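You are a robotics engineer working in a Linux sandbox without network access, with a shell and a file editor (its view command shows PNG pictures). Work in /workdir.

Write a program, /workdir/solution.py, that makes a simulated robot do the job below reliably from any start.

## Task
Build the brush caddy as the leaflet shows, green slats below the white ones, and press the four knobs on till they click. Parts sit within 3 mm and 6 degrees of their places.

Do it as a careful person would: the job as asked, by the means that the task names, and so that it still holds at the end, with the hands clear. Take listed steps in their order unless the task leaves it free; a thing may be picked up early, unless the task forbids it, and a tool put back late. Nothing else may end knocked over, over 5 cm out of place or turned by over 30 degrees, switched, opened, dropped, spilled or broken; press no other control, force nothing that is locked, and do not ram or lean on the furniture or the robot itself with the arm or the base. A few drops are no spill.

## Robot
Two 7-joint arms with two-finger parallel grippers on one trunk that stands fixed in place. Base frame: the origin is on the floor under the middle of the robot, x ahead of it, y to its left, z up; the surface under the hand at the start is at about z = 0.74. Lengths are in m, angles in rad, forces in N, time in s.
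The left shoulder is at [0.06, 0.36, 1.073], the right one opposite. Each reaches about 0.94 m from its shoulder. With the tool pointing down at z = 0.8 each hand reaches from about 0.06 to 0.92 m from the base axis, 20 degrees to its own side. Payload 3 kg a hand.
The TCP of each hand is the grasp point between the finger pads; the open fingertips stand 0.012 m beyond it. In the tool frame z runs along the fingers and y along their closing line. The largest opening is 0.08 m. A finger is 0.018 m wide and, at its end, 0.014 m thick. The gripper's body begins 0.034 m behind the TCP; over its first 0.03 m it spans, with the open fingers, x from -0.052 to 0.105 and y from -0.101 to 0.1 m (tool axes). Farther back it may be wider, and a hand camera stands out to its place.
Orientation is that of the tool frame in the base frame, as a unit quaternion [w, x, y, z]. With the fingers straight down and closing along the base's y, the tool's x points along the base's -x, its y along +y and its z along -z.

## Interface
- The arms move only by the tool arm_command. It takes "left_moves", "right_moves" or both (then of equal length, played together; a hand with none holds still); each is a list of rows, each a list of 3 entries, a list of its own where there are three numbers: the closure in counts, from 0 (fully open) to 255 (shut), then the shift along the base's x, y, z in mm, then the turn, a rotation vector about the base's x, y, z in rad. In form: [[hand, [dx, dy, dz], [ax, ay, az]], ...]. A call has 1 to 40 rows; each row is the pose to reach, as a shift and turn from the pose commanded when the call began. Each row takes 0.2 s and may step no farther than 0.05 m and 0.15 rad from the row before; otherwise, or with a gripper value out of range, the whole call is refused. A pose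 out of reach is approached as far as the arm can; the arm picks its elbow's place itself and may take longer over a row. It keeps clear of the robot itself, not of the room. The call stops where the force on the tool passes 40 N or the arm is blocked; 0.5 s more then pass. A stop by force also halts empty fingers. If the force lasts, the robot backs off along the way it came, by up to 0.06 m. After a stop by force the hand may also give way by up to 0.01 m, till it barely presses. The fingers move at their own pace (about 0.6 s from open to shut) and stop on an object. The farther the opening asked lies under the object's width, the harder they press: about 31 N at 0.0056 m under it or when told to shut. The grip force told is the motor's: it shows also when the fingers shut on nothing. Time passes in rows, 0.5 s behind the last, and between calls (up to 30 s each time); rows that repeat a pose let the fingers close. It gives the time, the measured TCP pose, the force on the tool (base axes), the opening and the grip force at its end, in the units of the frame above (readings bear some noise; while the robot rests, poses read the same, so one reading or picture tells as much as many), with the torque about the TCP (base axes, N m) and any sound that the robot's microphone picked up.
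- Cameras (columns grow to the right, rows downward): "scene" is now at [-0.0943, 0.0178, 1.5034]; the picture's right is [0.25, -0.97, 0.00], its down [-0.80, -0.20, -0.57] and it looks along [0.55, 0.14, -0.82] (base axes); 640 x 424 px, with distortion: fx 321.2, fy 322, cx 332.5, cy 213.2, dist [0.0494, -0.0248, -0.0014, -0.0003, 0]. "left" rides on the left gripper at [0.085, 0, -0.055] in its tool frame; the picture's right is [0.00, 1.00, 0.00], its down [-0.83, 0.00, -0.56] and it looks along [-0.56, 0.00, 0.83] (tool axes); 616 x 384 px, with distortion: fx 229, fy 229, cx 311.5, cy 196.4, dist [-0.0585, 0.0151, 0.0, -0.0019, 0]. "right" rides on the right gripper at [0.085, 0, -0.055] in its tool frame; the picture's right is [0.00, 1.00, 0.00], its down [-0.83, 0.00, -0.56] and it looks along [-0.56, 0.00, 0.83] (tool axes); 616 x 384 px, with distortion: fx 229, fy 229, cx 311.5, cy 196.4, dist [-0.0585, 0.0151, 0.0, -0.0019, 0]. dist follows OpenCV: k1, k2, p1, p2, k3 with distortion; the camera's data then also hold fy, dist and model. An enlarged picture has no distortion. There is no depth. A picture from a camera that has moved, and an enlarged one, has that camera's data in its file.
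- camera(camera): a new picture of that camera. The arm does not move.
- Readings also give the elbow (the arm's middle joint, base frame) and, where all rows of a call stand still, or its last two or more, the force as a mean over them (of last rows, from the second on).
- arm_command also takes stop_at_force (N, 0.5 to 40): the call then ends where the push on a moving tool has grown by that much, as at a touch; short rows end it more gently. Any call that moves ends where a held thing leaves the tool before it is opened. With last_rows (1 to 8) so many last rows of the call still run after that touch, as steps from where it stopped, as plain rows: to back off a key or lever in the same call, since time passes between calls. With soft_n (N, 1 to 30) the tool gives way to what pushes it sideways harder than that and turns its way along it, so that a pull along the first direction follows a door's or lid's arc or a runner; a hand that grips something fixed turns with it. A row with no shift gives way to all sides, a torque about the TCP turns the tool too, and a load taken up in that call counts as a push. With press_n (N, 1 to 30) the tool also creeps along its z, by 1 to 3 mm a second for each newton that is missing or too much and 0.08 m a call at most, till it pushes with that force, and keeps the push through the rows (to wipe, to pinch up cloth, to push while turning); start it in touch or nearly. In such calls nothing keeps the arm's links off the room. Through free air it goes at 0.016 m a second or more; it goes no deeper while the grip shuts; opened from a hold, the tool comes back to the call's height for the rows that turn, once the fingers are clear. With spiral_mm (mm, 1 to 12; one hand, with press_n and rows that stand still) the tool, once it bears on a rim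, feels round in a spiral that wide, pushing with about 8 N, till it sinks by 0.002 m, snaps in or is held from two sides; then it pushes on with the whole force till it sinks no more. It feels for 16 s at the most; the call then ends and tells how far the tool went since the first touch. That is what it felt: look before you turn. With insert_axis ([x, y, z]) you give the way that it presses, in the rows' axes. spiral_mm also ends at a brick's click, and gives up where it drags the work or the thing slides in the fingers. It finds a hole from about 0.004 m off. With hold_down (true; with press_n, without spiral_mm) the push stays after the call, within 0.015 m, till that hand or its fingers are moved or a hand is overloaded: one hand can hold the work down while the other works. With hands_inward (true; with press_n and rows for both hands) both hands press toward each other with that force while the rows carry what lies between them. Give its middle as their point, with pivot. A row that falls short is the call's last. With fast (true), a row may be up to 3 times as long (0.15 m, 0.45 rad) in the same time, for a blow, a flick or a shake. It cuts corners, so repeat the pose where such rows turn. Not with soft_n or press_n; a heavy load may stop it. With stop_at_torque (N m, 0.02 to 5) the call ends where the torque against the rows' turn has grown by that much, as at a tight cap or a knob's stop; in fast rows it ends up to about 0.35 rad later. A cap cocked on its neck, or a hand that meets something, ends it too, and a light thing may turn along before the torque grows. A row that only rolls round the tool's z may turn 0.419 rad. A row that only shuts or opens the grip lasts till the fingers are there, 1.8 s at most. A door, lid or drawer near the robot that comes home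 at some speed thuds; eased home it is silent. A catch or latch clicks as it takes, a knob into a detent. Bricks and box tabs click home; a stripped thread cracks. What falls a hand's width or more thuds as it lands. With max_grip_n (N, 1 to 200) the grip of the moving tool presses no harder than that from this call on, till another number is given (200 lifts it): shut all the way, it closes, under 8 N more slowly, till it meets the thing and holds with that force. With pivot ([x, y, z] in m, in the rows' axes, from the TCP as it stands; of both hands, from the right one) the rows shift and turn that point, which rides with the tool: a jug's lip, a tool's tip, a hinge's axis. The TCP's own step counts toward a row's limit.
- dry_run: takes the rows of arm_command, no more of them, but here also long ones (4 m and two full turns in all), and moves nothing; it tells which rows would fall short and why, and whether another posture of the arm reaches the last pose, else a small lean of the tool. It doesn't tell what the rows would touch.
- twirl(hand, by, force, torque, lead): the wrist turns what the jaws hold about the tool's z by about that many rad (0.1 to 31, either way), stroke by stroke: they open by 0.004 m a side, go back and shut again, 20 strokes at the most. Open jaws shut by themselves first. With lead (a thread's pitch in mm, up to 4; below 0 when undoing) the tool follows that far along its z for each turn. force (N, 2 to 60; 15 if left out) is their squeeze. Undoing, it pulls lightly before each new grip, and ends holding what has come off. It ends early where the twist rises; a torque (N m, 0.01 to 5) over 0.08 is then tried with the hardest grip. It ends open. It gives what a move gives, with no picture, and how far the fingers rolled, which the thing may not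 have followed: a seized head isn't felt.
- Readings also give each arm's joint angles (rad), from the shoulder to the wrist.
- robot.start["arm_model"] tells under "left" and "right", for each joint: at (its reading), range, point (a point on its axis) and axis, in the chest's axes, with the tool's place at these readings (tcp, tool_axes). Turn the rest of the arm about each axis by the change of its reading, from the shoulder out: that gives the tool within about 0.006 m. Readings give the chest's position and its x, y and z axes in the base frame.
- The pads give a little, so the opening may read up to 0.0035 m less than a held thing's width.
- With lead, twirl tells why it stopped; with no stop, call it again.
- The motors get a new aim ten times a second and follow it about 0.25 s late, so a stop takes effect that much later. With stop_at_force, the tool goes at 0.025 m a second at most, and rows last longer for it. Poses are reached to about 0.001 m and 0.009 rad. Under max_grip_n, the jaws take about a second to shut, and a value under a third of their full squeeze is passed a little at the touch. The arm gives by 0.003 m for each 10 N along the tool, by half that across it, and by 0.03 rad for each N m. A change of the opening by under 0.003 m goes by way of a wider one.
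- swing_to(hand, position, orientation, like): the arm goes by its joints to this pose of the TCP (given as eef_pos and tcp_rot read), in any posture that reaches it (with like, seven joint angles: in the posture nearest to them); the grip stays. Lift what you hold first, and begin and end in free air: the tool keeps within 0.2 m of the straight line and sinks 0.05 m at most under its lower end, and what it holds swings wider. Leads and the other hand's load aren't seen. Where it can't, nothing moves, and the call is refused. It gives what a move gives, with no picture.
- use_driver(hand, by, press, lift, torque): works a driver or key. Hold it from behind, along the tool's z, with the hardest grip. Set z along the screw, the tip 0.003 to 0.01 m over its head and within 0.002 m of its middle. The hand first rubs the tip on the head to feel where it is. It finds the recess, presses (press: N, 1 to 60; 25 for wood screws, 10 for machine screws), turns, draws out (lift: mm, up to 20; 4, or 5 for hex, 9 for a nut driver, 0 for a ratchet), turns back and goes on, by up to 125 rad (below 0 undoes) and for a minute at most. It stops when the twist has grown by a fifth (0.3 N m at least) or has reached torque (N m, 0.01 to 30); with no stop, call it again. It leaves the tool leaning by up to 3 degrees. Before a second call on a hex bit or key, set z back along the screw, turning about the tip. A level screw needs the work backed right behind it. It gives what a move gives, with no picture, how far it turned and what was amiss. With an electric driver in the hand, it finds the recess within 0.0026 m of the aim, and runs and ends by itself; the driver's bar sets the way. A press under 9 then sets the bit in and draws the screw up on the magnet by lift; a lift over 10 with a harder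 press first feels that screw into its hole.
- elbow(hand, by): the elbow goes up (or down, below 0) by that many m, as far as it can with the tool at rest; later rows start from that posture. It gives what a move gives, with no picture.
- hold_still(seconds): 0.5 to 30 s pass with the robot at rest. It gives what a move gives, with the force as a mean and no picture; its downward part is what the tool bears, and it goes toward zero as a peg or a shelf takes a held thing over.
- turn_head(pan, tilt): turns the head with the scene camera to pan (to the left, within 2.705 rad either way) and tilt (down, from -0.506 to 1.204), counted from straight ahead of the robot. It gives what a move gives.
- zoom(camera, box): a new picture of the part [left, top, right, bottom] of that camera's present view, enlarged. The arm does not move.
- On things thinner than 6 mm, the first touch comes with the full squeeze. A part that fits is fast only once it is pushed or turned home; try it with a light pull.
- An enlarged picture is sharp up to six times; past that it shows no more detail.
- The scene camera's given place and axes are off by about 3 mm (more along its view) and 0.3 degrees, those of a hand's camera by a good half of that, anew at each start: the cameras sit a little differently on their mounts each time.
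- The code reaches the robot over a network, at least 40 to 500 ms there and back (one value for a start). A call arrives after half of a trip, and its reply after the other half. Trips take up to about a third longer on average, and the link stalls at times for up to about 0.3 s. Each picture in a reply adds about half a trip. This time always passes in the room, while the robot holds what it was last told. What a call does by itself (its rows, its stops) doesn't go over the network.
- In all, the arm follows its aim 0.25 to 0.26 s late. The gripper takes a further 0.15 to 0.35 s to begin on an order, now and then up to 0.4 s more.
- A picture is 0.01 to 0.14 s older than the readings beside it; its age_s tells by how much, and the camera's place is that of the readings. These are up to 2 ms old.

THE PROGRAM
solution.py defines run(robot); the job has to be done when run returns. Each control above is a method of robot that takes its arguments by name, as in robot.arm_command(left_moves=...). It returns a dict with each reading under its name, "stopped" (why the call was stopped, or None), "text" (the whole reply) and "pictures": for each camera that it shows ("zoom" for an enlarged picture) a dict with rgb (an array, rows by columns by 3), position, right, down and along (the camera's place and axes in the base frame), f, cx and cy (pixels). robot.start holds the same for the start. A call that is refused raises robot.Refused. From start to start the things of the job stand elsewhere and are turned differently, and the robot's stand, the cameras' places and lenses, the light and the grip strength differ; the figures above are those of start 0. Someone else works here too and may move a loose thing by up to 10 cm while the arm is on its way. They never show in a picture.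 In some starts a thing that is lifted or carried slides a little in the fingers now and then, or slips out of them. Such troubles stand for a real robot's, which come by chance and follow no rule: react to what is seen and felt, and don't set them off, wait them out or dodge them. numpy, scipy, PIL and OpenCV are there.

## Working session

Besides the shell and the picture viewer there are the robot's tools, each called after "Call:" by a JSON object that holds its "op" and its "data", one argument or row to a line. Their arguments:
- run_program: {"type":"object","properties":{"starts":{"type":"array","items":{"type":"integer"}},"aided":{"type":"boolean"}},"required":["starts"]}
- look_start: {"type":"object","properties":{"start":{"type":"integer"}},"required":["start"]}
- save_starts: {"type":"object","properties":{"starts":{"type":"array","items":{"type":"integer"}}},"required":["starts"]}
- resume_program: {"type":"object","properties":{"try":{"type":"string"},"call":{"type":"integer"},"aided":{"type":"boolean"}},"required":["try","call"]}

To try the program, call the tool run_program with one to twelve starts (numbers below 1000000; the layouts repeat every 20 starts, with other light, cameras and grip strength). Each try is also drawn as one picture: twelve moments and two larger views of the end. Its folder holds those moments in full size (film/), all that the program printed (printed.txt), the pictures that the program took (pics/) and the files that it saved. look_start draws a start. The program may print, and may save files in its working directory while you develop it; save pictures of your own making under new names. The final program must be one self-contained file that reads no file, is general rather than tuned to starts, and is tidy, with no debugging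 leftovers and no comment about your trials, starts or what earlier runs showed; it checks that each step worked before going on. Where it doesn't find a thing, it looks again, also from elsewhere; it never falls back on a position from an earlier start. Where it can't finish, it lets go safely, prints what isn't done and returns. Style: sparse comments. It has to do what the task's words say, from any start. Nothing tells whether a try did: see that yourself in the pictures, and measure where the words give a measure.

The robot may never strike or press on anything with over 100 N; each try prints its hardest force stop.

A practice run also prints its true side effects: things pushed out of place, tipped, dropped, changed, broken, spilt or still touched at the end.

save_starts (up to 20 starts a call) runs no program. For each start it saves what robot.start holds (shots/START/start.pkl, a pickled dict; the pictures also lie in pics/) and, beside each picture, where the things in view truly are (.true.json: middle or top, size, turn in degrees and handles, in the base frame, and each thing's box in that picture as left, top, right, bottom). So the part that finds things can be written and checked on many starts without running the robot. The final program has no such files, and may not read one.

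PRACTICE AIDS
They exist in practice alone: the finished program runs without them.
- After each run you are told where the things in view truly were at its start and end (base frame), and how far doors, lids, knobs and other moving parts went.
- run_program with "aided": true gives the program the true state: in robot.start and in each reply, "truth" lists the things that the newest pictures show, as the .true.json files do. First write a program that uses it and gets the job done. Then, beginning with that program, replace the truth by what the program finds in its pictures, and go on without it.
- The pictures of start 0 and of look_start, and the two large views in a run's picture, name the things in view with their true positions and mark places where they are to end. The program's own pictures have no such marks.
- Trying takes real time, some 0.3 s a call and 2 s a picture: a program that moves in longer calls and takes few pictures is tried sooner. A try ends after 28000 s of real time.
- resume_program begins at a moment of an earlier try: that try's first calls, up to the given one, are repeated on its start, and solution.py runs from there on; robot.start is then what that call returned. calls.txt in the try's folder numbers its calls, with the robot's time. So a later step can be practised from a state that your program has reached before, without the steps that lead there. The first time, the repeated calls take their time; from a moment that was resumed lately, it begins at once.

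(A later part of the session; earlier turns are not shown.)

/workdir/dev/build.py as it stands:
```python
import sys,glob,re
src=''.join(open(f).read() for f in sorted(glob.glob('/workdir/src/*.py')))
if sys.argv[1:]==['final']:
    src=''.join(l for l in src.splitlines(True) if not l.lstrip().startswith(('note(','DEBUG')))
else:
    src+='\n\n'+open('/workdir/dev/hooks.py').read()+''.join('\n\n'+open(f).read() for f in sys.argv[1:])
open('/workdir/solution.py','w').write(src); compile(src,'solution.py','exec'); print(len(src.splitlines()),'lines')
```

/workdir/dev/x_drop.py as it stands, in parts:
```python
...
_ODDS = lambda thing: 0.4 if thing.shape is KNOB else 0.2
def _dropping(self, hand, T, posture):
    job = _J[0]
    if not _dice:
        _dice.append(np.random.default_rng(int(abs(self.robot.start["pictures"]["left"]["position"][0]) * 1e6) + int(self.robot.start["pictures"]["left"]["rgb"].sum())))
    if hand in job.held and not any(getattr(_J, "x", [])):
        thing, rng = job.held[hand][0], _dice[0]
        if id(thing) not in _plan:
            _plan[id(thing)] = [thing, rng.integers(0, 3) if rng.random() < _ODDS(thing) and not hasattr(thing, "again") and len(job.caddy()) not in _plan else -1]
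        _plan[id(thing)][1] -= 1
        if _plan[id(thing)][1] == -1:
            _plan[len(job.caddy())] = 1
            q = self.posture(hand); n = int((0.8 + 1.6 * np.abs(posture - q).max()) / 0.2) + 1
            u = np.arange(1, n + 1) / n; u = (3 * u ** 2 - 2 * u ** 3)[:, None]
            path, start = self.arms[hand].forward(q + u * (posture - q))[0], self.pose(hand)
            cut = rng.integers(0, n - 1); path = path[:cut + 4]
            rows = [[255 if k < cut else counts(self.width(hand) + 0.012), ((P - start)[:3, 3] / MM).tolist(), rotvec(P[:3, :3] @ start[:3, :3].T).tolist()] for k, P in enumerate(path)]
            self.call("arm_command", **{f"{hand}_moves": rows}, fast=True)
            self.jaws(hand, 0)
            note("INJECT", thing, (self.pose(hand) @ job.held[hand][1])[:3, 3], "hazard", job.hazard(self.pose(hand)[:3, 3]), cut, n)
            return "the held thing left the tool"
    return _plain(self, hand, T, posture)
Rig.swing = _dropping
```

```bash
cd /workdir; sed -n 331,620p src/70_job.py
```

```text
        """Fits a loose thing and its neighbours to a close view."""
        views, start = [self.picture(hand, around([thing], margin))], thing.T

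        def fit(thing, tries):
            loose = np.array([0.005, 0.005, 0, 0, 0, 0.2 * (thing.shape is not KNOB)])
            return best_fit(views, thing, self.things, np.eye(3), loose, [(thing.T, TIGHT, 0), *tries])

        share = fit(thing, [(start @ turn(Z, yaw), WIDE, 0.02) for yaw in range(0, 360, 90 if thing.shape is POST else 360)])
        if share < 0.8 and margin > 0.01:
            share = fit(thing, [(shifted(start, (x, y, 0)), WIDE, 0.08) for x, y in itertools.product(np.arange(-16, 17, 8) * MM, repeat=2)])
        colour = support(views, [thing], self.things, np.eye(3), FLAT)[1]
        note("  spot", thing, share, colour, delta(start, thing.T))
        if share < 0.5 or colour < 0.35:
            self.lose(thing)
            raise Trouble(f"the {thing} is not where it was")
        for other in self.unheld() if margin > 0.01 else ():
            if other not in (thing, *self.caddy()) and other.shape is not LEAFLET and other.hull().gap(thing.hull()) < 0.025:
                start = other.T
                if fit(other, [(start, WIDE[1:], 0.03)]) < 0.65:
                    other.T = start
                note("    beside", other, delta(start, other.T))

    def move_caddy(self, T):
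        change = T @ inv(self.floor.T)
        for thing in self.caddy():
            thing.T = change @ thing.T

    def caddy_fit(self, views, T, reaches=WIDE):
        self.move_caddy(T)
        refine(views, self.caddy(), self.things, np.eye(3), np.array([0.003, 0.003, 0, 0, 0, 0.02]) * reaches[0] / 4, reaches)
        edges, colour = support(views, self.caddy(), self.things, np.eye(3), FLAT)
        note("  caddy", delta(T, self.floor.T), edges, colour)
        return edges, self.floor.T

    def track_caddy(self, view):
        start = self.floor.T
        if self.caddy_fit([view], start)[0] < 0.35 and self.caddy_fit([view], start, (10, 7, *WIDE))[0] < 0.25:
            self.move_caddy(start)
            raise Trouble("the caddy is not where it was")

    def find_caddy(self, views):
        scan, start = Scan(views), self.floor.T
        fits = [self.caddy_fit(nearest(views, self.floor.centre()), start)]
        for guess in scan.candidates(FLOOR, "wood", [], 3) if fits[0][0] < 0.45 else ():
            T = min(guess.T @ FLOOR.same, key=lambda T: apart(T, start)[1])
            fits.append(self.caddy_fit(nearest(views, guess.centre()), T, (10, 7, *WIDE)))
        edges, T = max(fits, key=lambda fit: fit[0])
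        self.move_caddy(T)
        if edges < 0.25:
            raise Trouble("the caddy is not in sight")

    def register(self, view):
        """Corrects the place of a view's camera so that it sees the caddy where that is known to be."""
        known = self.floor.T
        refine([view], self.caddy(), self.things, np.eye(3), np.array([0.002, 0.002, 0.001, 0.003, 0.003, 0.005]))
        note("  register", delta(known, self.floor.T))
        view.told = known @ inv(self.floor.T) @ view.told
        self.move_caddy(known)

    def gauge(self, views, hand, thorough=False):
        """How the part seems to be held, and how much better that fits the pictures than the way it was taken."""
        (thing, before), tool = self.held[hand], self.rig.pose(hand)
        seen, turning = Thing(thing.shape, thing.colour.replace("white", "shade"), thing.T), thing.shape is not KNOB
        things = [seen, *self.unheld()]
        steady = share = best_fit(views, seen, things, tool[:3, :3], np.array([0.4, 0.4, 0.4, 3, 3, 3]) * MM, [(tool @ before, TIGHT[1:], 0)])
        if thorough or steady < 0.85:
            slips = itertools.product((0, -6, 6), [0], (0, -5, 6, 12, 18), [0], (0, -140, 140, -280, 280)[:5 if turning else 1], [0])
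            tries = [(tool @ nudge(np.array(d) * MM) @ before, WIDE, 0.04 * any(d)) for d in slips]
            loose = np.array([4, 0.6, 4, 5 * turning, 80 * turning, 5 * turning]) * MM
            share = best_fit(views, seen, things, tool[:3, :3], loose, [(tool @ before, TIGHT, 0), *tries])
        note("  held", len(views), delta(np.eye(4), inv(tool) @ seen.T @ inv(before)), steady, share, "SLID" * int(share > steady + 0.15))
        if share < 0.4:
            raise Trouble(f"the {thing} does not show in the {hand} hand")
        return (inv(tool) @ seen.T, share - steady) if share > 0.55 else (before, 0)

    def regauge(self, views, hand, thorough=False):
        G, gain = self.gauge(views, hand, thorough)
        if thorough or gain > CLEARLY:
            self.held[hand] = self.held[hand][0], G
        self.carry()


# ---------------------------------------------------------------- handling parts

WIGGLES = np.array([(2.2, 0.9), (-2.2, 2.2), (3.5, -2.8)]) * MM


class Handler(Watcher):
    def close_on(self, hand, thing, grip, width):
        self.rig.jaws(hand, 0)
        off = inv(self.rig.pose(hand)) @ thing.T @ grip
        note("  closed", self.rig.width(hand) / MM, self.rig.force(hand), delta(np.eye(4), off))
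        if not -4.5 * MM < self.rig.width(hand) - width < 2 * MM:
            self.rig.jaws(hand, width + 2 * SPARE)
            raise Trouble(f"the grip on the {thing} failed")
        self.held[hand] = thing, nudge(np.r_[off[:3, 3] * [1, 0, 1], rotvec(off[:3, :3]) * Y]) @ inv(grip)

    def let_go(self, hand, way=Z):
        del self.held[hand]
        self.rig.jaws(hand, self.rig.width(hand) + 7 * MM)
        self.back_off(hand, 0.035, way)

    def open(self, hand, opening):
        self.back_off(hand)
        if counts(opening) != self.rig.closure[hand]:
            self.rig.jaws(hand, opening)

    def hover(self, hand, thing, grip, opening):
        """Brings the hand over a grip on a loose thing; tells whether that lies as the plan took it to."""
        planned = thing.T
        self.park(OTHER[hand])
        self.open(hand, opening)
        self.travel(hand, self.clear_of(hand, thing.T @ grip, 0.045))
        self.spot(hand, thing)
        far, angle = apart(planned, thing.T)
        column = shifted(thing.T @ grip, np.outer((0, 0.02), Z))
        return far < 3 * MM and angle < 6 * DEG and clearance(column, opening, obstacles(self.things, [thing])).min() > 0.8 * MM

    def pick(self, hand, thing, grip, width):
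        if not self.hover(hand, thing, grip, width + 2 * SPARE):
            return
        if not self.ease(hand, thing.T @ grip, pace=2.5 * MM) and apart(self.rig.pose(hand), thing.T @ grip)[0] > 3 * MM:
            raise Trouble(f"something is in the way at the {thing}")
        planned = thing.T
        self.spot(hand, thing, 0.005)
        if apart(planned, thing.T)[1] > 10 * DEG:
            return self.back_off(hand, 0.045)
        if apart(self.rig.pose(hand), thing.T @ grip)[0] > 1.2 * MM:
            self.ease(hand, thing.T @ grip)
        self.close_on(hand, thing, grip, width)
        self.back_off(hand, 0.03)

    def drag(self, thing, part, legs):
        """Slides a part over the table with the fingertips on top of it."""
        for hand, touch, goal in legs:
            grip = inv(part) @ touch
            if not self.hover(hand, thing, grip, PRESSING):
                return
            for _ in range(7):
                rest = line(thing.T @ inv(part), goal, 5 * MM, 0.04)
                far, angle = apart(thing.T @ inv(part), goal)
                if far < 2.5 * MM and angle < 2 * DEG:
                    break
                if not self.ease(hand, shifted(thing.T @ grip, 4 * MM * Z)):
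                    raise Trouble(f"something is in the way at the {thing}")
                slope = np.ptp(np.sort(thing.hull().corners()[0, :, 2])[4:])
                if self.ease(hand, shifted(thing.T @ grip, -(4 * MM + slope) * Z), pace=1.5 * MM, guard=3):
                    raise Trouble(f"the {thing} is not under the fingers")
                start, path = thing.T, rest[:12] @ part @ inv(thing.T) @ self.rig.pose(hand)
                stopped = self.rig.follow(hand, path, press_n=3.5, insert_axis=[0, 0, -1])
                note("  stroke", len(path), stopped, self.rig.force(hand), delta(path[-1], self.rig.pose(hand)))
                self.ease(hand, shifted(self.rig.pose(hand), 0.012 * Z), guard=12)
                trail = line(start, rest[:12][-1] @ part, 4 * MM, 0.05)[::-1]
                views = [self.picture(hand, around([Thing(thing.shape, None, T) for T in trail], 0.01))]
                best_fit(views, thing, self.things, np.eye(3), np.array([0.01, 0.01, 0, 0, 0, 0.3]),
                         [(T, (6, *WIDE), 0.005 * k) for k, T in enumerate(trail)])
                fit = settle_on(views, thing, self.things, TIGHT, 0.002)
                note("  dragged", fit, delta(trail[0], thing.T))
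                if stopped or fit < 0.35:
                    raise Trouble(f"the {thing} did not slide as it should")
            self.back_off(hand, 0.03)

    def tow(self, hand, part, k, shift):
        """Moves the caddy over the table by a grip on one of its parts."""
        grip, opening = GRIPS[part.shape].T[k], GRIPS[part.shape].width[k] + 2 * SPARE
        self.park(OTHER[hand])
        self.open(hand, opening)
        self.travel(hand, self.clear_of(hand, part.T @ grip, 0.03))
        self.track_caddy(self.picture(hand))
        if not self.ease(hand, part.T @ grip, pace=2.5 * MM):
            raise Trouble("something is in the way at the caddy")
        self.rig.jaws(hand, 0)
        start = self.rig.pose(hand)
        self.ease(hand, shift @ start, pace=2.5 * MM, guard=12)
        self.move_caddy(shifted(self.floor.T, (self.rig.pose(hand) - start)[:3, 3] * [1, 1, 0]))
        self.rig.jaws(hand, opening)
        self.back_off(hand, 0.03)
        self.track_caddy(self.picture(hand))

    def set_down(self, hand, coming=()):
        """Puts the held part on a roomy place of the table."""
        thing, G = self.held[hand]
        shape, room = thing.shape, obstacles([*self.things, *coming], [thing])
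        rests = np.array([turn(Z, yaw) @ rest @ S for rest, _ in shape.rests for yaw in range(0, 360, 30)
                          for S in shape.same[:1 if shape is KNOB else None]])
        rests = rests[(rests @ inv(G))[:, 2, 2] < -0.3]
        if not len(rests):
            rests = np.array([shape.resting(turn(Z, yaw) @ frame(R=DOWN) @ G) for yaw in range(0, 360, 30)])
        low, high = self.outline.min(0), self.outline.max(0)
        spots = np.stack(np.meshgrid(np.arange(low[0], high[0], 0.025), np.arange(low[1], high[1], 0.025), TABLE), -1).reshape(-1, 3)
        places = shifted(rests[:, None], spots[inward(self.outline, spots) > 0]).reshape(-1, 4, 4)
        places = places[inward(self.outline, apply(places, shape.tips)).min(1) > 0]
        cost = (tight(shape.hull.at(places).gap(room), 0.012, 0.03) + 3 * self.hazard(places[:, :3, 3])
                + np.linalg.norm(places[:, :2, 3] - thing.T[:2, 3], axis=1) * 8)
        order, opening = np.argsort(cost)[:3000], self.rig.width(hand) + 0.01
        places, cost = places[order], cost[order]
        tools = places @ inv(G)
        tools = shifted(tools, np.maximum(TABLE + MM - fingers(opening).at(tools).lowest(), 0)[:, None] * Z)
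        cost += tight(clearance(tools, opening, room), 4 * MM, 10 * MM)
        order = np.argsort(cost)[:600]
        cost = cost[order] + strain(self.arms[hand], tools[order], room)
        self.back_off(hand)
        for k in order[np.argsort(cost)[:min(10, (cost < NEVER / 2).sum())]]:
            above = self.clear_of(hand, tools[k], 0.03)
            if self.route(hand, above):
                note("SET DOWN", thing, places[k][:3, 3])
                self.travel(hand, above)
                self.ease(hand, shifted(tools[k], 4 * MM * Z))
                self.ease(hand, shifted(tools[k], -3 * MM * Z), pace=1.5 * MM, guard=3)
                thing.T = places[k]
                self.let_go(hand)
                return self.examine(thing) if shape is KNOB else self.spot(hand, thing)
        self.ease(hand, shifted(self.rig.pose(hand), (TABLE - self.body(hand).at(self.rig.pose(hand)).lowest()) * Z), pace=2 * MM, guard=3)
        self.let_go(hand)
        self.lose(thing)
        raise Trouble(f"there was no good place to put the {thing} down")

    def hand_over(self, giver, grip, width):
        taker = OTHER[giver]
        thing, G = self.held[giver]
        cost, T = meeting(self.arms, thing.shape, {giver: inv(G)[None], taker: grip[None]}, self.unheld(), self.hazard)
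        note("  meeting", cost, T[0, :3, 3])
        if cost[0] > NEVER / 2:
            raise Trouble(f"the hands cannot pass the {thing}")
        self.park(taker)
        self.travel(giver, T[0] @ inv(G))
        self.open(taker, width + 2 * SPARE)
        self.travel(taker, self.clear_of(taker, thing.T @ grip, 0.06, -(thing.T @ grip)[:3, 2]))
        for back in (0.03, 0):
            self.regauge([self.picture(h, around([thing], 0.01)) for h in HANDS], giver)
            goal = thing.T @ grip
            if gripper(width + 2 * SPARE).at(goal).gap(gripper(self.rig.width(giver) + 2 * SPARE).at(self.rig.pose(giver))) < 1 * MM:
                return self.back_off(taker, 0.01, -goal[:3, 2])
            if not self.ease(taker, goal @ frame([0, 0, -back]), goal[:3, 2]):
                self.back_off(taker, 0.01, -goal[:3, 2])
                raise Trouble(f"the hands touched while passing the {thing}")
        try:
            self.close_on(taker, thing, grip, width)
        except Trouble:
            self.back_off(taker, 0.01, -goal[:3, 2])
            raise
        self.let_go(giver, -self.rig.pose(giver)[:3, 2])
        self.park(giver)

    def take_aim(self, hand, helped):
        """Measures the caddy and checks the held part, if need be also from the side with the other hand's camera."""
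        thing, other, own = self.held[hand][0], OTHER[hand], self.picture(hand)
        self.track_caddy(own)
        if helped or self.gauge([own], hand)[1] > CLEARLY:
            across = bearing(self.rig.pose(hand)[:3, 1]) + 90 * (thing.shape is KNOB)
            points = np.concatenate([apply(thing.T, thing.shape.faces[::5, 0]), around([self.floor], 0.005)[:8]])
            side = self.glance(other, points, 0.27, [across, across + 180], 25, self.caddy() + [thing])
            if side:
                self.register(side)
            self.regauge([own, side] if side else [own], hand, thorough=bool(side))

    def wiggle(self, hand, slot, size):
        """Circles under light pressure, so that the part finds its way past a rim."""
        a = np.arange(8) * np.pi / 4
        loop = np.vstack([np.column_stack([np.cos(a), np.sin(a)]) * size, [0, 0]]) @ (self.floor.T @ slot.T)[:3, :2].T
        self.carry(self.rig.follow(hand, shifted(self.rig.pose(hand), loop), press_n=3, insert_axis=[0, 0, -1]))

    def insert(self, hand, slot, short):
        """Lowers the part from over its slot; tells whether it went in."""
        thing, depth = self.held[hand][0], short or -2 * MM

        def height():
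            return (thing.T - self.floor.T @ slot.T)[2, 3]

        def sink(to, pace, guard):
            return height() < to + MM or self.ease(hand, shifted(self.rig.pose(hand), (to - height()) * Z), Z, pace, guard)

        def clicked():
            return "snap" in self.rig.heard or "click" in self.rig.heard

        for size in [*WIGGLES, None]:
            if sink(max(slot.entry - 0.018, depth), 1.2 * MM, 3):
                sink(depth, 2.5 * MM, 4)
            note("  down", height() / MM, "of", short / MM, self.rig.force(hand), np.array(self.rig.read[f"{hand}_torque"]), self.rig.heard)
            if slot.shape is KNOB and height() < 6 * MM:
                sink(height() - 8 * MM, 1 * MM, 8 if clicked() else 22)
                note("  pressed", height() / MM, self.rig.force(hand), self.rig.heard)
            if clicked() if slot.shape is KNOB else height() < short + 3 * MM:
                return True
            if size is not None:
                self.wiggle(hand, slot, size)
                note("  wiggled", height() / MM, self.rig.force(hand), self.rig.heard)
        return False

    def seat(self, hand, seating):
```

```bash
cd /workdir; sed -n 621,870p src/70_job.py
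```

```text
        slot, j = seating.slot, seating.grip_like(hand, 0)
        thing, planned = self.held[hand][0], seating.grips.T[j]
        self.held[hand], self.rig.heard = (thing, inv(planned)), ""

        def tool(above):
            return shifted(self.floor.T @ slot.T, (slot.entry + above) * Z) @ inv(self.held[hand][1])

        self.park(OTHER[hand])
        self.travel(hand, self.clear_of(hand, tool(0), 0.015))
        for again in (False, True):
            for above, helped in ((0.008, again or slot.shape is HANDLE), (0.003, False)):
                self.take_aim(hand, helped)
                far, angle = apart(planned, inv(self.held[hand][1]))
                if far > 3 * MM or angle > 4 * DEG:
                    return self.back_off(hand)
                self.ease(hand, tool(above), pace=2.5 * MM, guard=4, tip=apply(self.held[hand][1], slot.shape.foot[None])[0])
            note("  aimed", int(again), delta(tool(above), self.rig.pose(hand)))
            if self.insert(hand, slot, seating.short[j]):
                slot.thing, thing.T = thing, self.floor.T @ slot.T
                self.let_go(hand)
                return self.check(hand, slot)
            self.back_off(hand, (tool(0.012) - self.rig.pose(hand))[2, 3])
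        raise Trouble(f"the {thing} does not go in")

    def check(self, hand, slot):
        """Makes sure that the part has come to rest in its place; if not, it counts as loose again."""
        thing, views = slot.thing, [self.picture(hand)]
        self.track_caddy(views[0])
        if slot.shape is KNOB:
            return
        home, slot.thing = thing.T, None
        tries = [(shifted(home, up * Z), WIDE if up else TIGHT, 0.05 * (up > 0)) for up in np.arange(0, slot.slack + 0.006, 0.005)]
        outside = bearing(self.floor.T[:3, :3] @ -slot.T[:3, 3])
        for elevation in (None, 40, 70):
            if elevation and (view := self.glance(hand, around([thing], 0.03), 0.25, [outside, outside + 180], elevation, [thing])):
                self.register(view)
                views.append(view)
            share = best_fit(views, thing, self.things, np.eye(3), np.array([1, 1, 3, 10, 10, 30]) * MM, tries)
            note("  seated", delta(home, thing.T), share)
            if share > SURE and slot.holds(thing, self.floor):
                slot.thing, thing.T = thing, home
                return
            fitted, thing.T = thing.T, home
        thing.T = fitted
        if share < SURE:
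            self.lose(thing)
        raise Trouble(f"the {thing} did not settle in its place")


# ---------------------------------------------------------------- the job

class Job(Handler):
    def __init__(self, robot):
        super().__init__(robot)
        self.shunned, self.attempt = [], None

    def doubt(self, hand, tools):
        """An extra cost for poses like those at which this hand has failed."""
        likeness = [(np.abs(tools - T)[:, :3] * [1, 1, 1, 20]).sum((1, 2)) < 1.2 for h, T in self.shunned if h == hand]
        return 6 * sum(likeness)

    def seatings(self, grips, slots):
        return [Seating(self.arms, grips, slot, self.floor, self.unheld(), self.doubt) for slot in slots if slot.shape is grips.shape]

    def starts(self, parts, things):
        return [(t, hand, cost + self.doubt(hand, t.T @ GRIPS[t.shape].T))
                for t in parts for hand, cost in pick_costs(self.arms, t, things).items()]

    def go_on(self, slots):
        """The next action with the part in hand."""
        (hand, (thing, G)), = self.held.items()
        grips = GRIPS[thing.shape].besides(inv(G))
        start = np.where(np.arange(len(grips.T)), NEVER, 0)
        slots = [slot for slot in slots if slot.colour == thing.colour and not self.strays()]
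        plan = cheapest(self.arms, grips, [(thing, hand, start)], self.seatings(grips, slots), self.things)
        note(" ON", plan and (round(plan[0], 1), [h[0] + str(k) for h, k in plan[1]], (plan[3].slot.T[:3, 3] / MM).round()))
        if not plan:
            return self.set_down(hand)
        _, chain, _, seating = plan
        self.attempt = chain[-1][0], self.floor.T @ seating.slot.T @ grips.T[seating.grip_like(*chain[-1])]
        if len(chain) > 1:
            self.hand_over(hand, grips.T[chain[1][1]], grips.width[chain[1][1]])
        else:
            self.seat(hand, seating)

    def fetch(self, slots):
        """Takes the handiest part for one of the slots, or else makes one handy."""
        kinds = {slot.shape: [t for t in self.loose() if (t.shape, t.colour) == (slot.shape, slot.colour)] for slot in slots}
        seatings = {shape: self.seatings(GRIPS[shape], slots) for shape in kinds}
        for shape, parts in kinds.items():
            plan = cheapest(self.arms, GRIPS[shape], self.starts(parts, self.things), seatings[shape], self.things)
            if plan:
                note("PLAN", plan[2], plan[2].centre(), plan[0], [h[0] + str(k) for h, k in plan[1]])
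                return self.take(plan[2], *plan[1][0])

        def handy(thing, things):
            return cheapest(self.arms, GRIPS[thing.shape], self.starts([thing], things), seatings[thing.shape], things)

        parts = list(itertools.chain(*kinds.values()))
        above = [t for t in self.loose() if any(covers(t, part) for part in parts)]
        beside = [t for t in self.loose() if t not in parts and any(t.hull().gap(part.hull()) < 0.02 for part in parts)]
        if not (any(self.slide(t, handy) for t in parts) or any(map(self.shift, parts + above))
                or any(map(self.shove, parts)) or any(map(self.shift, beside))):
            raise Trouble(f"there is no way to take a {slots[0]}")

    def take(self, thing, hand, k):
        grips = GRIPS[thing.shape]
        self.attempt = hand, thing.T @ grips.T[k]
        self.pick(hand, thing, grips.T[k], grips.width[k])

    def slide(self, thing, good, coming=()):
        """Drags a part to a place that is good, if there is one."""
        others = [t for t in [*self.things, *coming] if t is not thing]
        if thing.shape is KNOB:
            return False
        slide = Slide(self.arms, self.doubt, thing, self.things, self.outline, coming)
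        found = slide.search(lambda T: good(Thing(thing.shape, thing.colour, T), others))
        note("DRAG", thing, thing.centre(), found and (found[0], [(h, L[:2, 3]) for h, _, L in found[1]]))
        if found:
            hand, touch, _ = found[1][0]
            self.attempt = hand, slide.start @ touch
            self.drag(thing, slide.part, found[1])
        return bool(found)

    def effort(self, thing, things):
        return min(cost.min() for _, _, cost in self.starts([thing], things))

    def shift(self, thing, coming=()):
        """Takes a part by any grip, or else drags it to where it can be taken; tells whether either is possible."""
        _, hand, cost = min(self.starts([thing], self.things), key=lambda start: start[2].min())
        note("SHIFT", thing, thing.centre(), cost.min())
        if cost.min() > NEVER / 2:
            return self.slide(thing, lambda t, things: self.effort(t, things) < NEVER / 2, coming)
        self.take(thing, hand, cost.argmin())
        return True

    def shove(self, thing):
        """Draws the caddy a little aside, if that brings a part beside it within reach; tells whether it does."""
        caddy, rest = self.caddy(), [t for t in self.things if t not in self.caddy()]
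        starts = [start for start in self.starts(caddy[1:], self.things) if start[2].min() < NEVER / 2]
        least = min(hulls(caddy).gap(obstacles(rest)) - 0.5 * MM, 4 * MM)
        for far, way in itertools.product((0.02, 0.03, 0.04), circle(1, 0, 16) / MM) if starts else ():
            path = frame(np.outer(np.linspace(0, far, 9), way))
            moved = [Thing(t.shape, t.colour, path[-1] @ t.T) for t in caddy]
            if (apart(moved[0].T, self.site)[0] < 0.043 and hulls(caddy).at(path).gap(obstacles(rest)).min() > least
                    and self.effort(thing, rest + moved) < 12):
                part, hand, cost = min(starts, key=lambda start: start[2].min())
                note("SHOVE", part, hand, far * way)
                self.tow(hand, part, cost.argmin(), path[-1])
                return True
        return False

    def clear_ground(self):
        """Moves those parts aside that the caddy's walls would put out of reach."""
        fixed = [t for t in self.things if t not in self.loose() or t.shape is HANDLE]
        for thing in self.loose():
            before = itertools.takewhile(lambda step: all((s.shape, s.colour) != (thing.shape, thing.colour) for s in step), self.steps)
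            coming = [Thing(s.shape, s.colour, self.floor.T @ s.T) for step in before for s in step]
            then = [t for t in fixed if t is not thing and all(t.shape is not c.shape for c in coming)] + coming
            if not coming or self.effort(thing, then) < NEVER / 2:
                continue
            if thing.shape is KNOB or not Slide(self.arms, self.doubt, thing, then, self.outline).search(lambda T: True):
                self.shift(thing, coming)
                for hand in list(self.held):
                    self.set_down(hand, coming)
        return True

    def strays(self):
        """Loose parts in or on the caddy."""
        space = Boxes.spans((-107, 107, -73, 73, 0, 200)).at(self.floor.T)
        return [t for t in self.loose() if t in self.unheld() and t.hull().gap(space) < -2 * MM]

    def retrieve(self, strays):
        """Gets a part out of the caddy; where slats bar the way, one of these is to come out first."""
        if not any(self.shift(t) for t in sorted(strays, key=lambda t: self.effort(t, self.things))):
            filled = [[slot for slot in step if slot.thing] for step in self.steps]
            slats = [slot for slot in next(filter(None, filled[::-1]), []) if slot.shape in (LONG, SHORT)]
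            if not slats:
                raise Trouble(f"the {strays[0]} lies in the caddy out of reach")
            min(slats, key=lambda slot: self.effort(strays[0], [t for t in self.things if t is not slot.thing])).thing = None
            note("UNDO")

    def recover(self):
        for hand in sorted(HANDS, key=lambda h: h in self.held):
            if hand in self.held:
                self.set_down(hand)
            self.park(hand)
        if self.floor:
            views = self.survey()
            self.find_caddy(views)
            self.review(views)

    def persist(self, action):
        """Repeats an action till it tells that it is done, taking stock after each trouble."""
        troubles, upset = 0, False
        for _ in range(40):
            try:
                if upset:
                    self.recover()
                upset, self.attempt = False, None
                if action():
                    return
            except FAULTS as trouble:
                note("TROUBLE", trouble, "" if isinstance(trouble, Trouble) else traceback.format_exc())
                self.shunned += [self.attempt] if self.attempt else []
                troubles, upset, self.attempt = troubles + 1, True, None
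                if troubles > 6:
                    raise
        raise Trouble("the work does not get on")

    def advance(self, count):
        """One action toward a caddy of that many parts; tells whether it has them."""
        if len(self.caddy()) >= count:
            return True
        if self.held:
            self.go_on(self.open_slots())
        elif strays := self.strays():
            self.retrieve(strays)
        else:
            self.fetch(self.open_slots())
        return len(self.caddy()) >= count

    def build(self):
        self.persist(self.prepare)
        self.persist(self.clear_ground)
        while self.open_slots():
            self.persist(functools.partial(self.advance, len(self.caddy()) + 1))

    def withdraw(self):
        for hand in list(self.held):
            with contextlib.suppress(*FAULTS):
                self.set_down(hand)
        for hand in HANDS * 2:
            with contextlib.suppress(*FAULTS):
                self.park(hand)


def run(robot):
    job = Job(robot)
    try:
        job.build()
        note("DONE")
    except FAULTS as trouble:
        note("GAVE UP", trouble)
        left = collections.Counter(str(slot) for step in job.steps for slot in step if not slot.thing)
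        print(f"Stopped because {trouble}. Not fitted: " + ", ".join(f"{n} x {name}" for name, n in left.items()))
    job.withdraw()
```

```bash
cd /workdir; export OMP_NUM_THREADS=1; sed -i 's/def _dropping(self, hand, T, posture):/def _dropping(self, hand, T, posture, *more):/; s/return _plain(self, hand, T, posture)/return _plain(self, hand, T, posture, *more)/' dev/x_drop.py; cp -r src /tmp/src_v5; python3 dev/build.py; cat dev/t9.py | head -40
```

```text
2380 lines
exec(open('/workdir/dev/tl.py').read())
def rec(s): return pickle.load(open([f for f in sorted(glob.glob(f'runs/0*_start{s}/data.pkl')) if '011_' not in f][-1],'rb'))
if __name__=='__main__':
  for s in map(int,sys.argv[1:]):
    D=rec(s); views,mounts=loadviews(D); th=truththings(D['truth'])
    sv=[v for v in views if v.tag=='survey']
    t0=time.time(); DEBUG.clear(); F=identify(sv,SETTING+PARTS,[])
    o=[]
    for t in F:
        m=[x for x in th if x.shape is t.shape]
        e=min(np.linalg.norm(x.centre()-t.centre()) for x in m)*1000 if m else -1
        if e>4 or getattr(t,'fit',1)<.6: o.append(f"{t.shape.name[:2]}{t.colour[0]}{getattr(t,'fit',0):.2f}"+(f"({e:.0f})" if e>2.5 else ''))
    miss=[x for x in th if not any(t.shape is x.shape and np.linalg.norm(x.centre()-t.centre())<.01 for t in F)]
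    print(s,len(F),round(time.time()-t0),' '.join(o),'| MISS',[(x.shape.name,x.centre().round(3).tolist()) for x in miss],'| rej',' '.join(f"{t.shape.name[:2]}{t.fit:.2f}" for t,ok,cl in DEBUG if not ok and not cl and t.fit>.58))
    ims=[]
    for x in miss+[t for t in F if getattr(t,'fit',1)<.45]:
        for v in sorted(sv,key=lambda v:np.linalg.norm(v.told[:3,3]-x.centre()))[:3]:
            u=v.project(x.centre())[0]
            for im in (draw(v,F),classim(v)): ims.append(cv2.resize(cv2.getRectSubPix(im,(130,130),tuple(map(float,u))),(260,260)))
    if ims: save(f'm{s}',ims,6)
    pickle.dump([(t.shape.name,t.colour,t.T) for t in F],open(f'pics/things{s}.pkl','wb'))
```

Call:
{"op": "run_program", "data": {
  "starts": [114,115,116,117,118,119,120,121]
}}

```text
start 114: the program ran to its end; ended at 1150 s after 634 calls; force stops 0; side effects: none; picture: runs/021_start114/film.png
truly, at the start (base frame, m): caddy floor middle [0.573, 0.06, 0.799], turned -117.0 degrees; grooved post middle [0.417, 0.011, 0.782], turned -178.0 degrees; grooved post middle [0.727, -0.412, 0.782], turned -103.0 degrees; grooved post middle [0.588, -0.311, 0.782], turned -43.0 degrees; grooved post middle [0.35, -0.241, 0.782], turned -179.0 degrees; long slat middle [0.407, 0.293, 0.765], turned -90.0 degrees; long slat middle [0.499, 0.294, 0.765], turned -90.0 degrees; long slat middle [0.545, 0.294, 0.765], turned -90.0 degrees; long slat middle [0.326, 0.191, 0.746], turned 100.0 degrees; short slat middle [0.399, -0.139, 0.765], turned -96.0 degrees; short slat middle [0.45, -0.249, 0.746], turned -16.0 degrees; short slat middle [0.73, -0.294, 0.746], turned -67.0 degrees; short slat middle [0.338, -0.354, 0.746], turned 135.0 degrees; handle board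 middle [0.686, 0.306, 0.821], turned -84.0 degrees; top rail middle [0.268, 0.236, 0.746], turned 179.0 degrees; top rail middle [0.318, 0.013, 0.746], turned -11.0 degrees
truly, at the end (base frame, m): caddy floor middle [0.575, 0.061, 0.799], turned -120.0 degrees; grooved post middle [0.479, 0.01, 0.794], turned -30.0 degrees; grooved post middle [0.58, -0.047, 0.794], turned 59.0 degrees; grooved post middle [0.671, 0.113, 0.794], turned 151.0 degrees; grooved post middle [0.571, 0.17, 0.794], turned -119.0 degrees; long slat middle [0.525, 0.09, 0.773], turned -120.0 degrees; long slat middle [0.626, 0.033, 0.773], turned -120.0 degrees; long slat middle [0.625, 0.032, 0.815], turned 60.0 degrees; long slat middle [0.526, 0.091, 0.815], turned -120.0 degrees; short slat middle [0.621, 0.142, 0.773], turned -30.0 degrees; short slat middle [0.53, -0.019, 0.773], turned 150.0 degrees; short slat middle [0.62, 0.141, 0.815], turned -30.0 degrees; short slat middle [0.529, -0.019, 0.815], turned -30.0 degrees; handle board middle [0.575, 0.061, 0.818], turned -120.0 degrees; top rail middle [0.621, 0.141, 0.843], turned -119.0 degrees; top rail middle [0.53, -0.019, 0.843], turned -120.0 degrees

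start 115: the program ran to its end; ended at 1271 s after 736 calls; force stops 0; side effects: none; picture: runs/021_start115/film.png
truly, at the start (base frame, m): caddy floor middle [0.561, 0.122, 0.799], turned -96.0 degrees; grooved post middle [0.573, -0.261, 0.782], turned 62.0 degrees; grooved post middle [0.772, -0.302, 0.782], turned 59.0 degrees; grooved post middle [0.581, -0.196, 0.782], turned 50.0 degrees; grooved post middle [0.756, -0.239, 0.782], turned -30.0 degrees; long slat middle [0.46, 0.381, 0.765], turned -88.0 degrees; long slat middle [0.364, 0.302, 0.746], turned 97.0 degrees; long slat middle [0.724, 0.16, 0.746], turned -94.0 degrees; long slat middle [0.506, 0.383, 0.765], turned -88.0 degrees; short slat middle [0.436, -0.018, 0.746], turned -84.0 degrees; short slat middle [0.416, -0.355, 0.746], turned 26.0 degrees; short slat middle [0.662, -0.124, 0.746], turned -105.0 degrees; short slat middle [0.487, -0.105, 0.765], turned -90.0 degrees; handle board middle [0.673, 0.358, 0.821], turned -97.0 degrees; top rail middle [0.368, 0.021, 0.746], turned 174.0 degrees; top rail middle [0.433, -0.201, 0.746], turned 99.0 degrees
truly, at the end (base frame, m): caddy floor middle [0.563, 0.122, 0.799], turned -95.0 degrees; grooved post middle [0.513, 0.218, 0.794], turned -93.0 degrees; grooved post middle [0.497, 0.035, 0.794], turned -5.0 degrees; grooved post middle [0.629, 0.208, 0.794], turned 175.0 degrees; grooved post middle [0.613, 0.025, 0.794], turned 85.0 degrees; long slat middle [0.621, 0.117, 0.773], turned 85.0 degrees; long slat middle [0.505, 0.127, 0.773], turned -95.0 degrees; long slat middle [0.505, 0.126, 0.815], turned 85.0 degrees; long slat middle [0.621, 0.116, 0.815], turned 85.0 degrees; short slat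 middle [0.571, 0.213, 0.773], turned -5.0 degrees; short slat middle [0.555, 0.03, 0.773], turned 175.0 degrees; short slat middle [0.571, 0.213, 0.815], turned -5.0 degrees; short slat middle [0.555, 0.03, 0.815], turned 175.0 degrees; handle board middle [0.563, 0.122, 0.818], turned 85.0 degrees; top rail middle [0.555, 0.031, 0.843], turned 85.0 degrees; top rail middle [0.571, 0.214, 0.843], turned 85.0 degrees

start 116: the program ran to its end; ended at 1509 s after 728 calls; force stops 0; side effects: none; picture: runs/021_start116/film.png
truly, at the start (base frame, m): caddy floor middle [0.55, 0.0, 0.799], turned -90.0 degrees; grooved post middle [0.705, -0.254, 0.782], turned -30.0 degrees; grooved post middle [0.354, -0.349, 0.782], turned -140.0 degrees; grooved post middle [0.406, -0.287, 0.782], turned 88.0 degrees; grooved post middle [0.659, -0.327, 0.782], turned 145.0 degrees; long slat middle [0.382, 0.296, 0.761], turned -133.0 degrees; long slat middle [0.768, 0.244, 0.746], turned 91.0 degrees; long slat middle [0.579, 0.25, 0.765], turned -90.0 degrees; long slat middle [0.487, 0.25, 0.765], turned -90.0 degrees; short slat middle [0.54, -0.286, 0.746], turned -166.0 degrees; short slat middle [0.704, 0.092, 0.746], turned -96.0 degrees; short slat middle [0.653, -0.43, 0.746], turned -50.0 degrees; short slat middle [0.695, -0.089, 0.746], turned 127.0 degrees; handle board middle [0.645, 0.253, 0.821], turned -95.0 degrees; top rail middle [0.437, 0.108, 0.746], turned -5.0 degrees; top rail middle [0.366, -0.143, 0.746], turned -21.0 degrees
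truly, at the end (base frame, m): caddy floor middle [0.549, 0.001, 0.799], turned -91.0 degrees; grooved post middle [0.493, 0.094, 0.794], turned -91.0 degrees; grooved post middle [0.609, 0.092, 0.794], turned 179.0 degrees; grooved post middle [0.607, -0.092, 0.794], turned 89.0 degrees; grooved post middle [0.49, -0.09, 0.794], turned -1.0 degrees; long slat middle [0.492, 0.002, 0.773], turned 89.0 degrees; long slat middle [0.608, 0.001, 0.773], turned 89.0 degrees; long slat middle [0.608, 0.001, 0.815], turned -91.0 degrees; long slat middle [0.492, 0.002, 0.815], turned -91.0 degrees; short slat middle [0.55, 0.093, 0.773], turned 0.0 degrees; short slat middle [0.548, -0.091, 0.773], turned -1.0 degrees; short slat middle [0.55, 0.093, 0.815], turned 179.0 degrees; short slat middle [0.549, -0.091, 0.815], turned 0.0 degrees; handle board middle [0.549, 0.001, 0.818], turned -91.0 degrees; top rail middle [0.548, -0.09, 0.843], turned -91.0 degrees; top rail middle [0.551, 0.093, 0.843], turned 89.0 degrees

start 117: the program ran to its end; ended at 1246 s after 697 calls; force stops 0; side effects: none; picture: runs/021_start117/film.png
truly, at the start (base frame, m): caddy floor middle [0.502, 0.125, 0.799], turned -78.0 degrees; grooved post middle [0.321, -0.014, 0.782], turned 74.0 degrees; grooved post middle [0.3, -0.272, 0.782], turned 57.0 degrees; grooved post middle [0.527, -0.283, 0.782], turned -4.0 degrees; grooved post middle [0.486, -0.191, 0.782], turned 133.0 degrees; long slat middle [0.321, 0.226, 0.746], turned -91.0 degrees; long slat middle [0.43, 0.374, 0.765], turned -104.0 degrees; long slat middle [0.475, 0.363, 0.765], turned -104.0 degrees; long slat middle [0.385, 0.385, 0.765], turned -104.0 degrees; short slat middle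 [0.387, -0.255, 0.746], turned 123.0 degrees; short slat middle [0.608, -0.134, 0.746], turned 80.0 degrees; short slat middle [0.416, -0.032, 0.746], turned -1.0 degrees; short slat middle [0.256, -0.199, 0.746], turned 10.0 degrees; handle board middle [0.552, 0.365, 0.821], turned -94.0 degrees; top rail middle [0.268, 0.221, 0.746], turned -10.0 degrees; top rail middle [0.257, -0.009, 0.746], turned -180.0 degrees
truly, at the end (base frame, m): caddy floor middle [0.502, 0.123, 0.799], turned -77.0 degrees; grooved post middle [0.579, 0.046, 0.794], turned 103.0 degrees; grooved post middle [0.537, 0.225, 0.794], turned -168.0 degrees; grooved post middle [0.466, 0.02, 0.794], turned 13.0 degrees; grooved post middle [0.424, 0.199, 0.794], turned -77.0 degrees; long slat middle [0.558, 0.135, 0.773], turned 103.0 degrees; long slat middle [0.446, 0.109, 0.773], turned -77.0 degrees; long slat middle [0.558, 0.136, 0.815], turned -77.0 degrees; long slat middle [0.445, 0.109, 0.815], turned 103.0 degrees; short slat middle [0.481, 0.212, 0.773], turned 13.0 degrees; short slat middle [0.523, 0.033, 0.773], turned -167.0 degrees; short slat middle [0.522, 0.034, 0.815], turned 13.0 degrees; short slat middle [0.48, 0.212, 0.815], turned 13.0 degrees; handle board middle [0.501, 0.122, 0.818], turned -77.0 degrees; top rail middle [0.522, 0.033, 0.843], turned -77.0 degrees; top rail middle [0.481, 0.212, 0.843], turned -77.0 degrees

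start 118: the program ran to its end; ended at 1304 s after 704 calls; force stops 0; side effects: none; picture: runs/021_start118/film.png
truly, at the start (base frame, m): caddy floor middle [0.678, 0.051, 0.799], turned -125.0 degrees; grooved post middle [0.519, -0.073, 0.782], turned 72.0 degrees; grooved post middle [0.653, -0.295, 0.782], turned -119.0 degrees; grooved post middle [0.49, -0.445, 0.782], turned 52.0 degrees; grooved post middle [0.892, -0.268, 0.782], turned 58.0 degrees; long slat middle [0.508, 0.332, 0.765], turned -95.0 degrees; long slat middle [0.599, 0.325, 0.765], turned -95.0 degrees; long slat middle [0.645, 0.321, 0.765], turned -95.0 degrees; long slat middle [0.431, 0.354, 0.746], turned -111.0 degrees; short slat middle [0.466, -0.271, 0.746], turned -74.0 degrees; short slat middle [0.354, -0.163, 0.746], turned -79.0 degrees; short slat middle [0.699, -0.231, 0.746], turned -2.0 degrees; short slat middle [0.57, -0.315, 0.746], turned 99.0 degrees; handle board middle [0.719, 0.301, 0.821], turned -99.0 degrees; top rail middle [0.461, 0.107, 0.746], turned 122.0 degrees; top rail middle [0.436, -0.048, 0.746], turned 2.0 degrees
truly, at the end (base frame, m): caddy floor middle [0.679, 0.06, 0.799], turned -130.0 degrees; grooved post middle [0.664, -0.048, 0.794], turned 50.0 degrees; grooved post middle [0.694, 0.167, 0.794], turned -130.0 degrees; grooved post middle [0.576, 0.026, 0.794], turned -40.0 degrees; grooved post middle [0.783, 0.093, 0.794], turned -130.0 degrees; long slat middle [0.634, 0.097, 0.773], turned -130.0 degrees; long slat middle [0.724, 0.022, 0.773], turned 50.0 degrees; long slat middle [0.634, 0.096, 0.815], turned -130.0 degrees; long slat middle [0.724, 0.022, 0.815], turned 50.0 degrees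; short slat middle [0.738, 0.13, 0.773], turned -40.0 degrees; short slat middle [0.62, -0.01, 0.773], turned 140.0 degrees; short slat middle [0.739, 0.13, 0.815], turned 140.0 degrees; short slat middle [0.62, -0.012, 0.815], turned -40.0 degrees; handle board middle [0.679, 0.059, 0.818], turned -130.0 degrees; top rail middle [0.62, -0.01, 0.843], turned -130.0 degrees; top rail middle [0.738, 0.13, 0.843], turned 50.0 degrees

start 119: the program ran to its end; ended at 1480 s after 833 calls; force stops 0; side effects: none; picture: runs/021_start119/film.png
truly, at the start (base frame, m): caddy floor middle [0.5, 0.1, 0.799], turned -90.0 degrees; grooved post middle [0.342, 0.019, 0.782], turned 147.0 degrees; grooved post middle [0.33, -0.211, 0.782], turned -25.0 degrees; grooved post middle [0.434, -0.276, 0.782], turned -37.0 degrees; grooved post middle [0.418, -0.437, 0.782], turned -162.0 degrees; long slat middle [0.344, 0.394, 0.761], turned 73.0 degrees; long slat middle [0.675, 0.336, 0.746], turned 94.0 degrees; long slat middle [0.49, 0.238, 0.746], turned 177.0 degrees; long slat middle [0.442, 0.378, 0.765], turned -80.0 degrees; short slat middle [0.657, 0.019, 0.746], turned -100.0 degrees; short slat middle [0.59, -0.162, 0.746], turned -141.0 degrees; short slat middle [0.667, -0.295, 0.746], turned -47.0 degrees; short slat middle [0.42, -0.113, 0.765], turned -88.0 degrees; handle board middle [0.605, 0.35, 0.821], turned -90.0 degrees; top rail middle [0.362, 0.212, 0.746], turned -11.0 degrees; top rail middle [0.32, -0.101, 0.746], turned 0.0 degrees
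truly, at the end (base frame, m): caddy floor middle [0.503, 0.094, 0.799], turned -90.0 degrees; grooved post middle [0.561, 0.002, 0.794], turned 91.0 degrees; grooved post middle [0.444, 0.186, 0.794], turned -89.0 degrees; grooved post middle [0.445, 0.001, 0.794], turned -1.0 degrees; grooved post middle [0.56, 0.186, 0.794], turned 180.0 degrees; long slat middle [0.445, 0.094, 0.773], turned -89.0 degrees; long slat middle [0.56, 0.095, 0.773], turned -90.0 degrees; long slat middle [0.561, 0.094, 0.815], turned -90.0 degrees; long slat middle [0.445, 0.093, 0.815], turned -90.0 degrees; short slat middle [0.503, 0.186, 0.773], turned 0.0 degrees; short slat middle [0.503, 0.001, 0.773], turned 0.0 degrees; short slat middle [0.502, 0.187, 0.815], turned -180.0 degrees; short slat middle [0.503, 0.001, 0.815], turned 0.0 degrees; handle board middle [0.503, 0.093, 0.818], turned -90.0 degrees; top rail middle [0.502, 0.186, 0.843], turned -89.0 degrees; top rail middle [0.504, 0.002, 0.843], turned 91.0 degrees

start 120: the program ran to its end; ended at 1721 s after 972 calls; force stops 0; side effects: none; picture: runs/021_start120/film.png
truly, at the start (base frame, m): caddy floor middle [0.423, 0.174, 0.799], turned -4.0 degrees; grooved post middle [0.416, -0.24, 0.782], turned 97.0 degrees; grooved post middle [0.564, -0.238, 0.782], turned 140.0 degrees; grooved post middle [0.452, -0.151, 0.782], turned 143.0 degrees; grooved post middle [0.365, -0.172, 0.782], turned 149.0 degrees; long slat middle [0.371, 0.542, 0.746], turned -4.0 degrees; long slat middle [0.623, 0.36, 0.746], turned -101.0 degrees; long slat middle [0.479, 0.45, 0.765], turned -90.0 degrees; long slat middle [0.457, 0.325, 0.746], turned 5.0 degrees; short slat middle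 [0.335, 0.026, 0.765], turned -111.0 degrees; short slat middle [0.599, 0.192, 0.746], turned 123.0 degrees; short slat middle [0.596, -0.108, 0.746], turned -57.0 degrees; short slat middle [0.278, -0.281, 0.746], turned -41.0 degrees; handle board middle [0.546, 0.463, 0.821], turned -92.0 degrees; top rail middle [0.277, 0.378, 0.746], turned 170.0 degrees; top rail middle [0.26, 0.143, 0.746], turned -3.0 degrees
truly, at the end (base frame, m): caddy floor middle [0.426, 0.179, 0.799], turned -5.0 degrees; grooved post middle [0.522, 0.229, 0.794], turned 175.0 degrees; grooved post middle [0.33, 0.129, 0.794], turned -4.0 degrees; grooved post middle [0.513, 0.114, 0.794], turned 84.0 degrees; grooved post middle [0.338, 0.244, 0.794], turned -95.0 degrees; long slat middle [0.421, 0.121, 0.773], turned 175.0 degrees; long slat middle [0.431, 0.236, 0.773], turned 175.0 degrees; long slat middle [0.422, 0.121, 0.815], turned 175.0 degrees; long slat middle [0.431, 0.237, 0.815], turned 175.0 degrees; short slat middle [0.517, 0.172, 0.773], turned 85.0 degrees; short slat middle [0.333, 0.187, 0.773], turned 86.0 degrees; short slat middle [0.518, 0.172, 0.815], turned -94.0 degrees; short slat middle [0.334, 0.186, 0.815], turned 86.0 degrees; handle board middle [0.425, 0.179, 0.818], turned 175.0 degrees; top rail middle [0.334, 0.186, 0.843], turned 176.0 degrees; top rail middle [0.517, 0.172, 0.843], turned 175.0 degrees

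start 121: the program ran to its end; ended at 1839 s after 1083 calls; force stops 0; side effects: none; picture: runs/021_start121/film.png
truly, at the start (base frame, m): caddy floor middle [0.625, 0.077, 0.799], turned -88.0 degrees; grooved post middle [0.741, -0.036, 0.782], turned -144.0 degrees; grooved post middle [0.405, -0.376, 0.782], turned 61.0 degrees; grooved post middle [0.786, 0.06, 0.782], turned -138.0 degrees; grooved post middle [0.445, -0.231, 0.782], turned 168.0 degrees; long slat middle [0.491, 0.3, 0.765], turned -90.0 degrees; long slat middle [0.583, 0.3, 0.765], turned -90.0 degrees; long slat middle [0.796, 0.293, 0.746], turned -101.0 degrees; long slat middle [0.418, 0.309, 0.746], turned -125.0 degrees; short slat middle [0.626, -0.321, 0.746], turned -85.0 degrees; short slat middle [0.746, -0.192, 0.746], turned -161.0 degrees; short slat middle [0.417, -0.119, 0.746], turned -166.0 degrees; short slat middle [0.507, -0.239, 0.761], turned 91.0 degrees; handle board middle [0.7, 0.32, 0.821], turned -87.0 degrees; top rail middle [0.397, 0.129, 0.746], turned -1.0 degrees; top rail middle [0.443, -0.021, 0.746], turned 128.0 degrees
truly, at the end (base frame, m): caddy floor middle [0.617, 0.006, 0.799], turned -91.0 degrees; grooved post middle [0.678, 0.097, 0.794], turned 179.0 degrees; grooved post middle [0.557, -0.085, 0.794], turned -1.0 degrees; grooved post middle [0.562, 0.1, 0.794], turned 178.0 degrees; grooved post middle [0.673, -0.088, 0.794], turned 89.0 degrees; long slat middle [0.559, 0.007, 0.773], turned -91.0 degrees; long slat middle [0.675, 0.004, 0.773], turned -92.0 degrees; long slat middle [0.796, 0.293, 0.746], turned -101.0 degrees; long slat middle [0.418, 0.309, 0.746], turned -125.0 degrees;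 short slat middle [0.557, 0.201, 0.761], turned -30.0 degrees; short slat middle [0.614, -0.086, 0.773], turned -1.0 degrees; short slat middle [0.417, -0.119, 0.746], turned -166.0 degrees; short slat middle [0.507, -0.239, 0.761], turned 91.0 degrees; handle board middle [0.7, 0.32, 0.821], turned -87.0 degrees; top rail middle [0.397, 0.129, 0.746], turned -1.0 degrees; top rail middle [0.443, -0.021, 0.746], turned 128.0 degrees
Stopped because the green short slat does not go in. Not fitted: 1 x green short slat, 2 x white long slat, 2 x white short slat, 1 x handle board, 2 x top rail, 4 x knob
```

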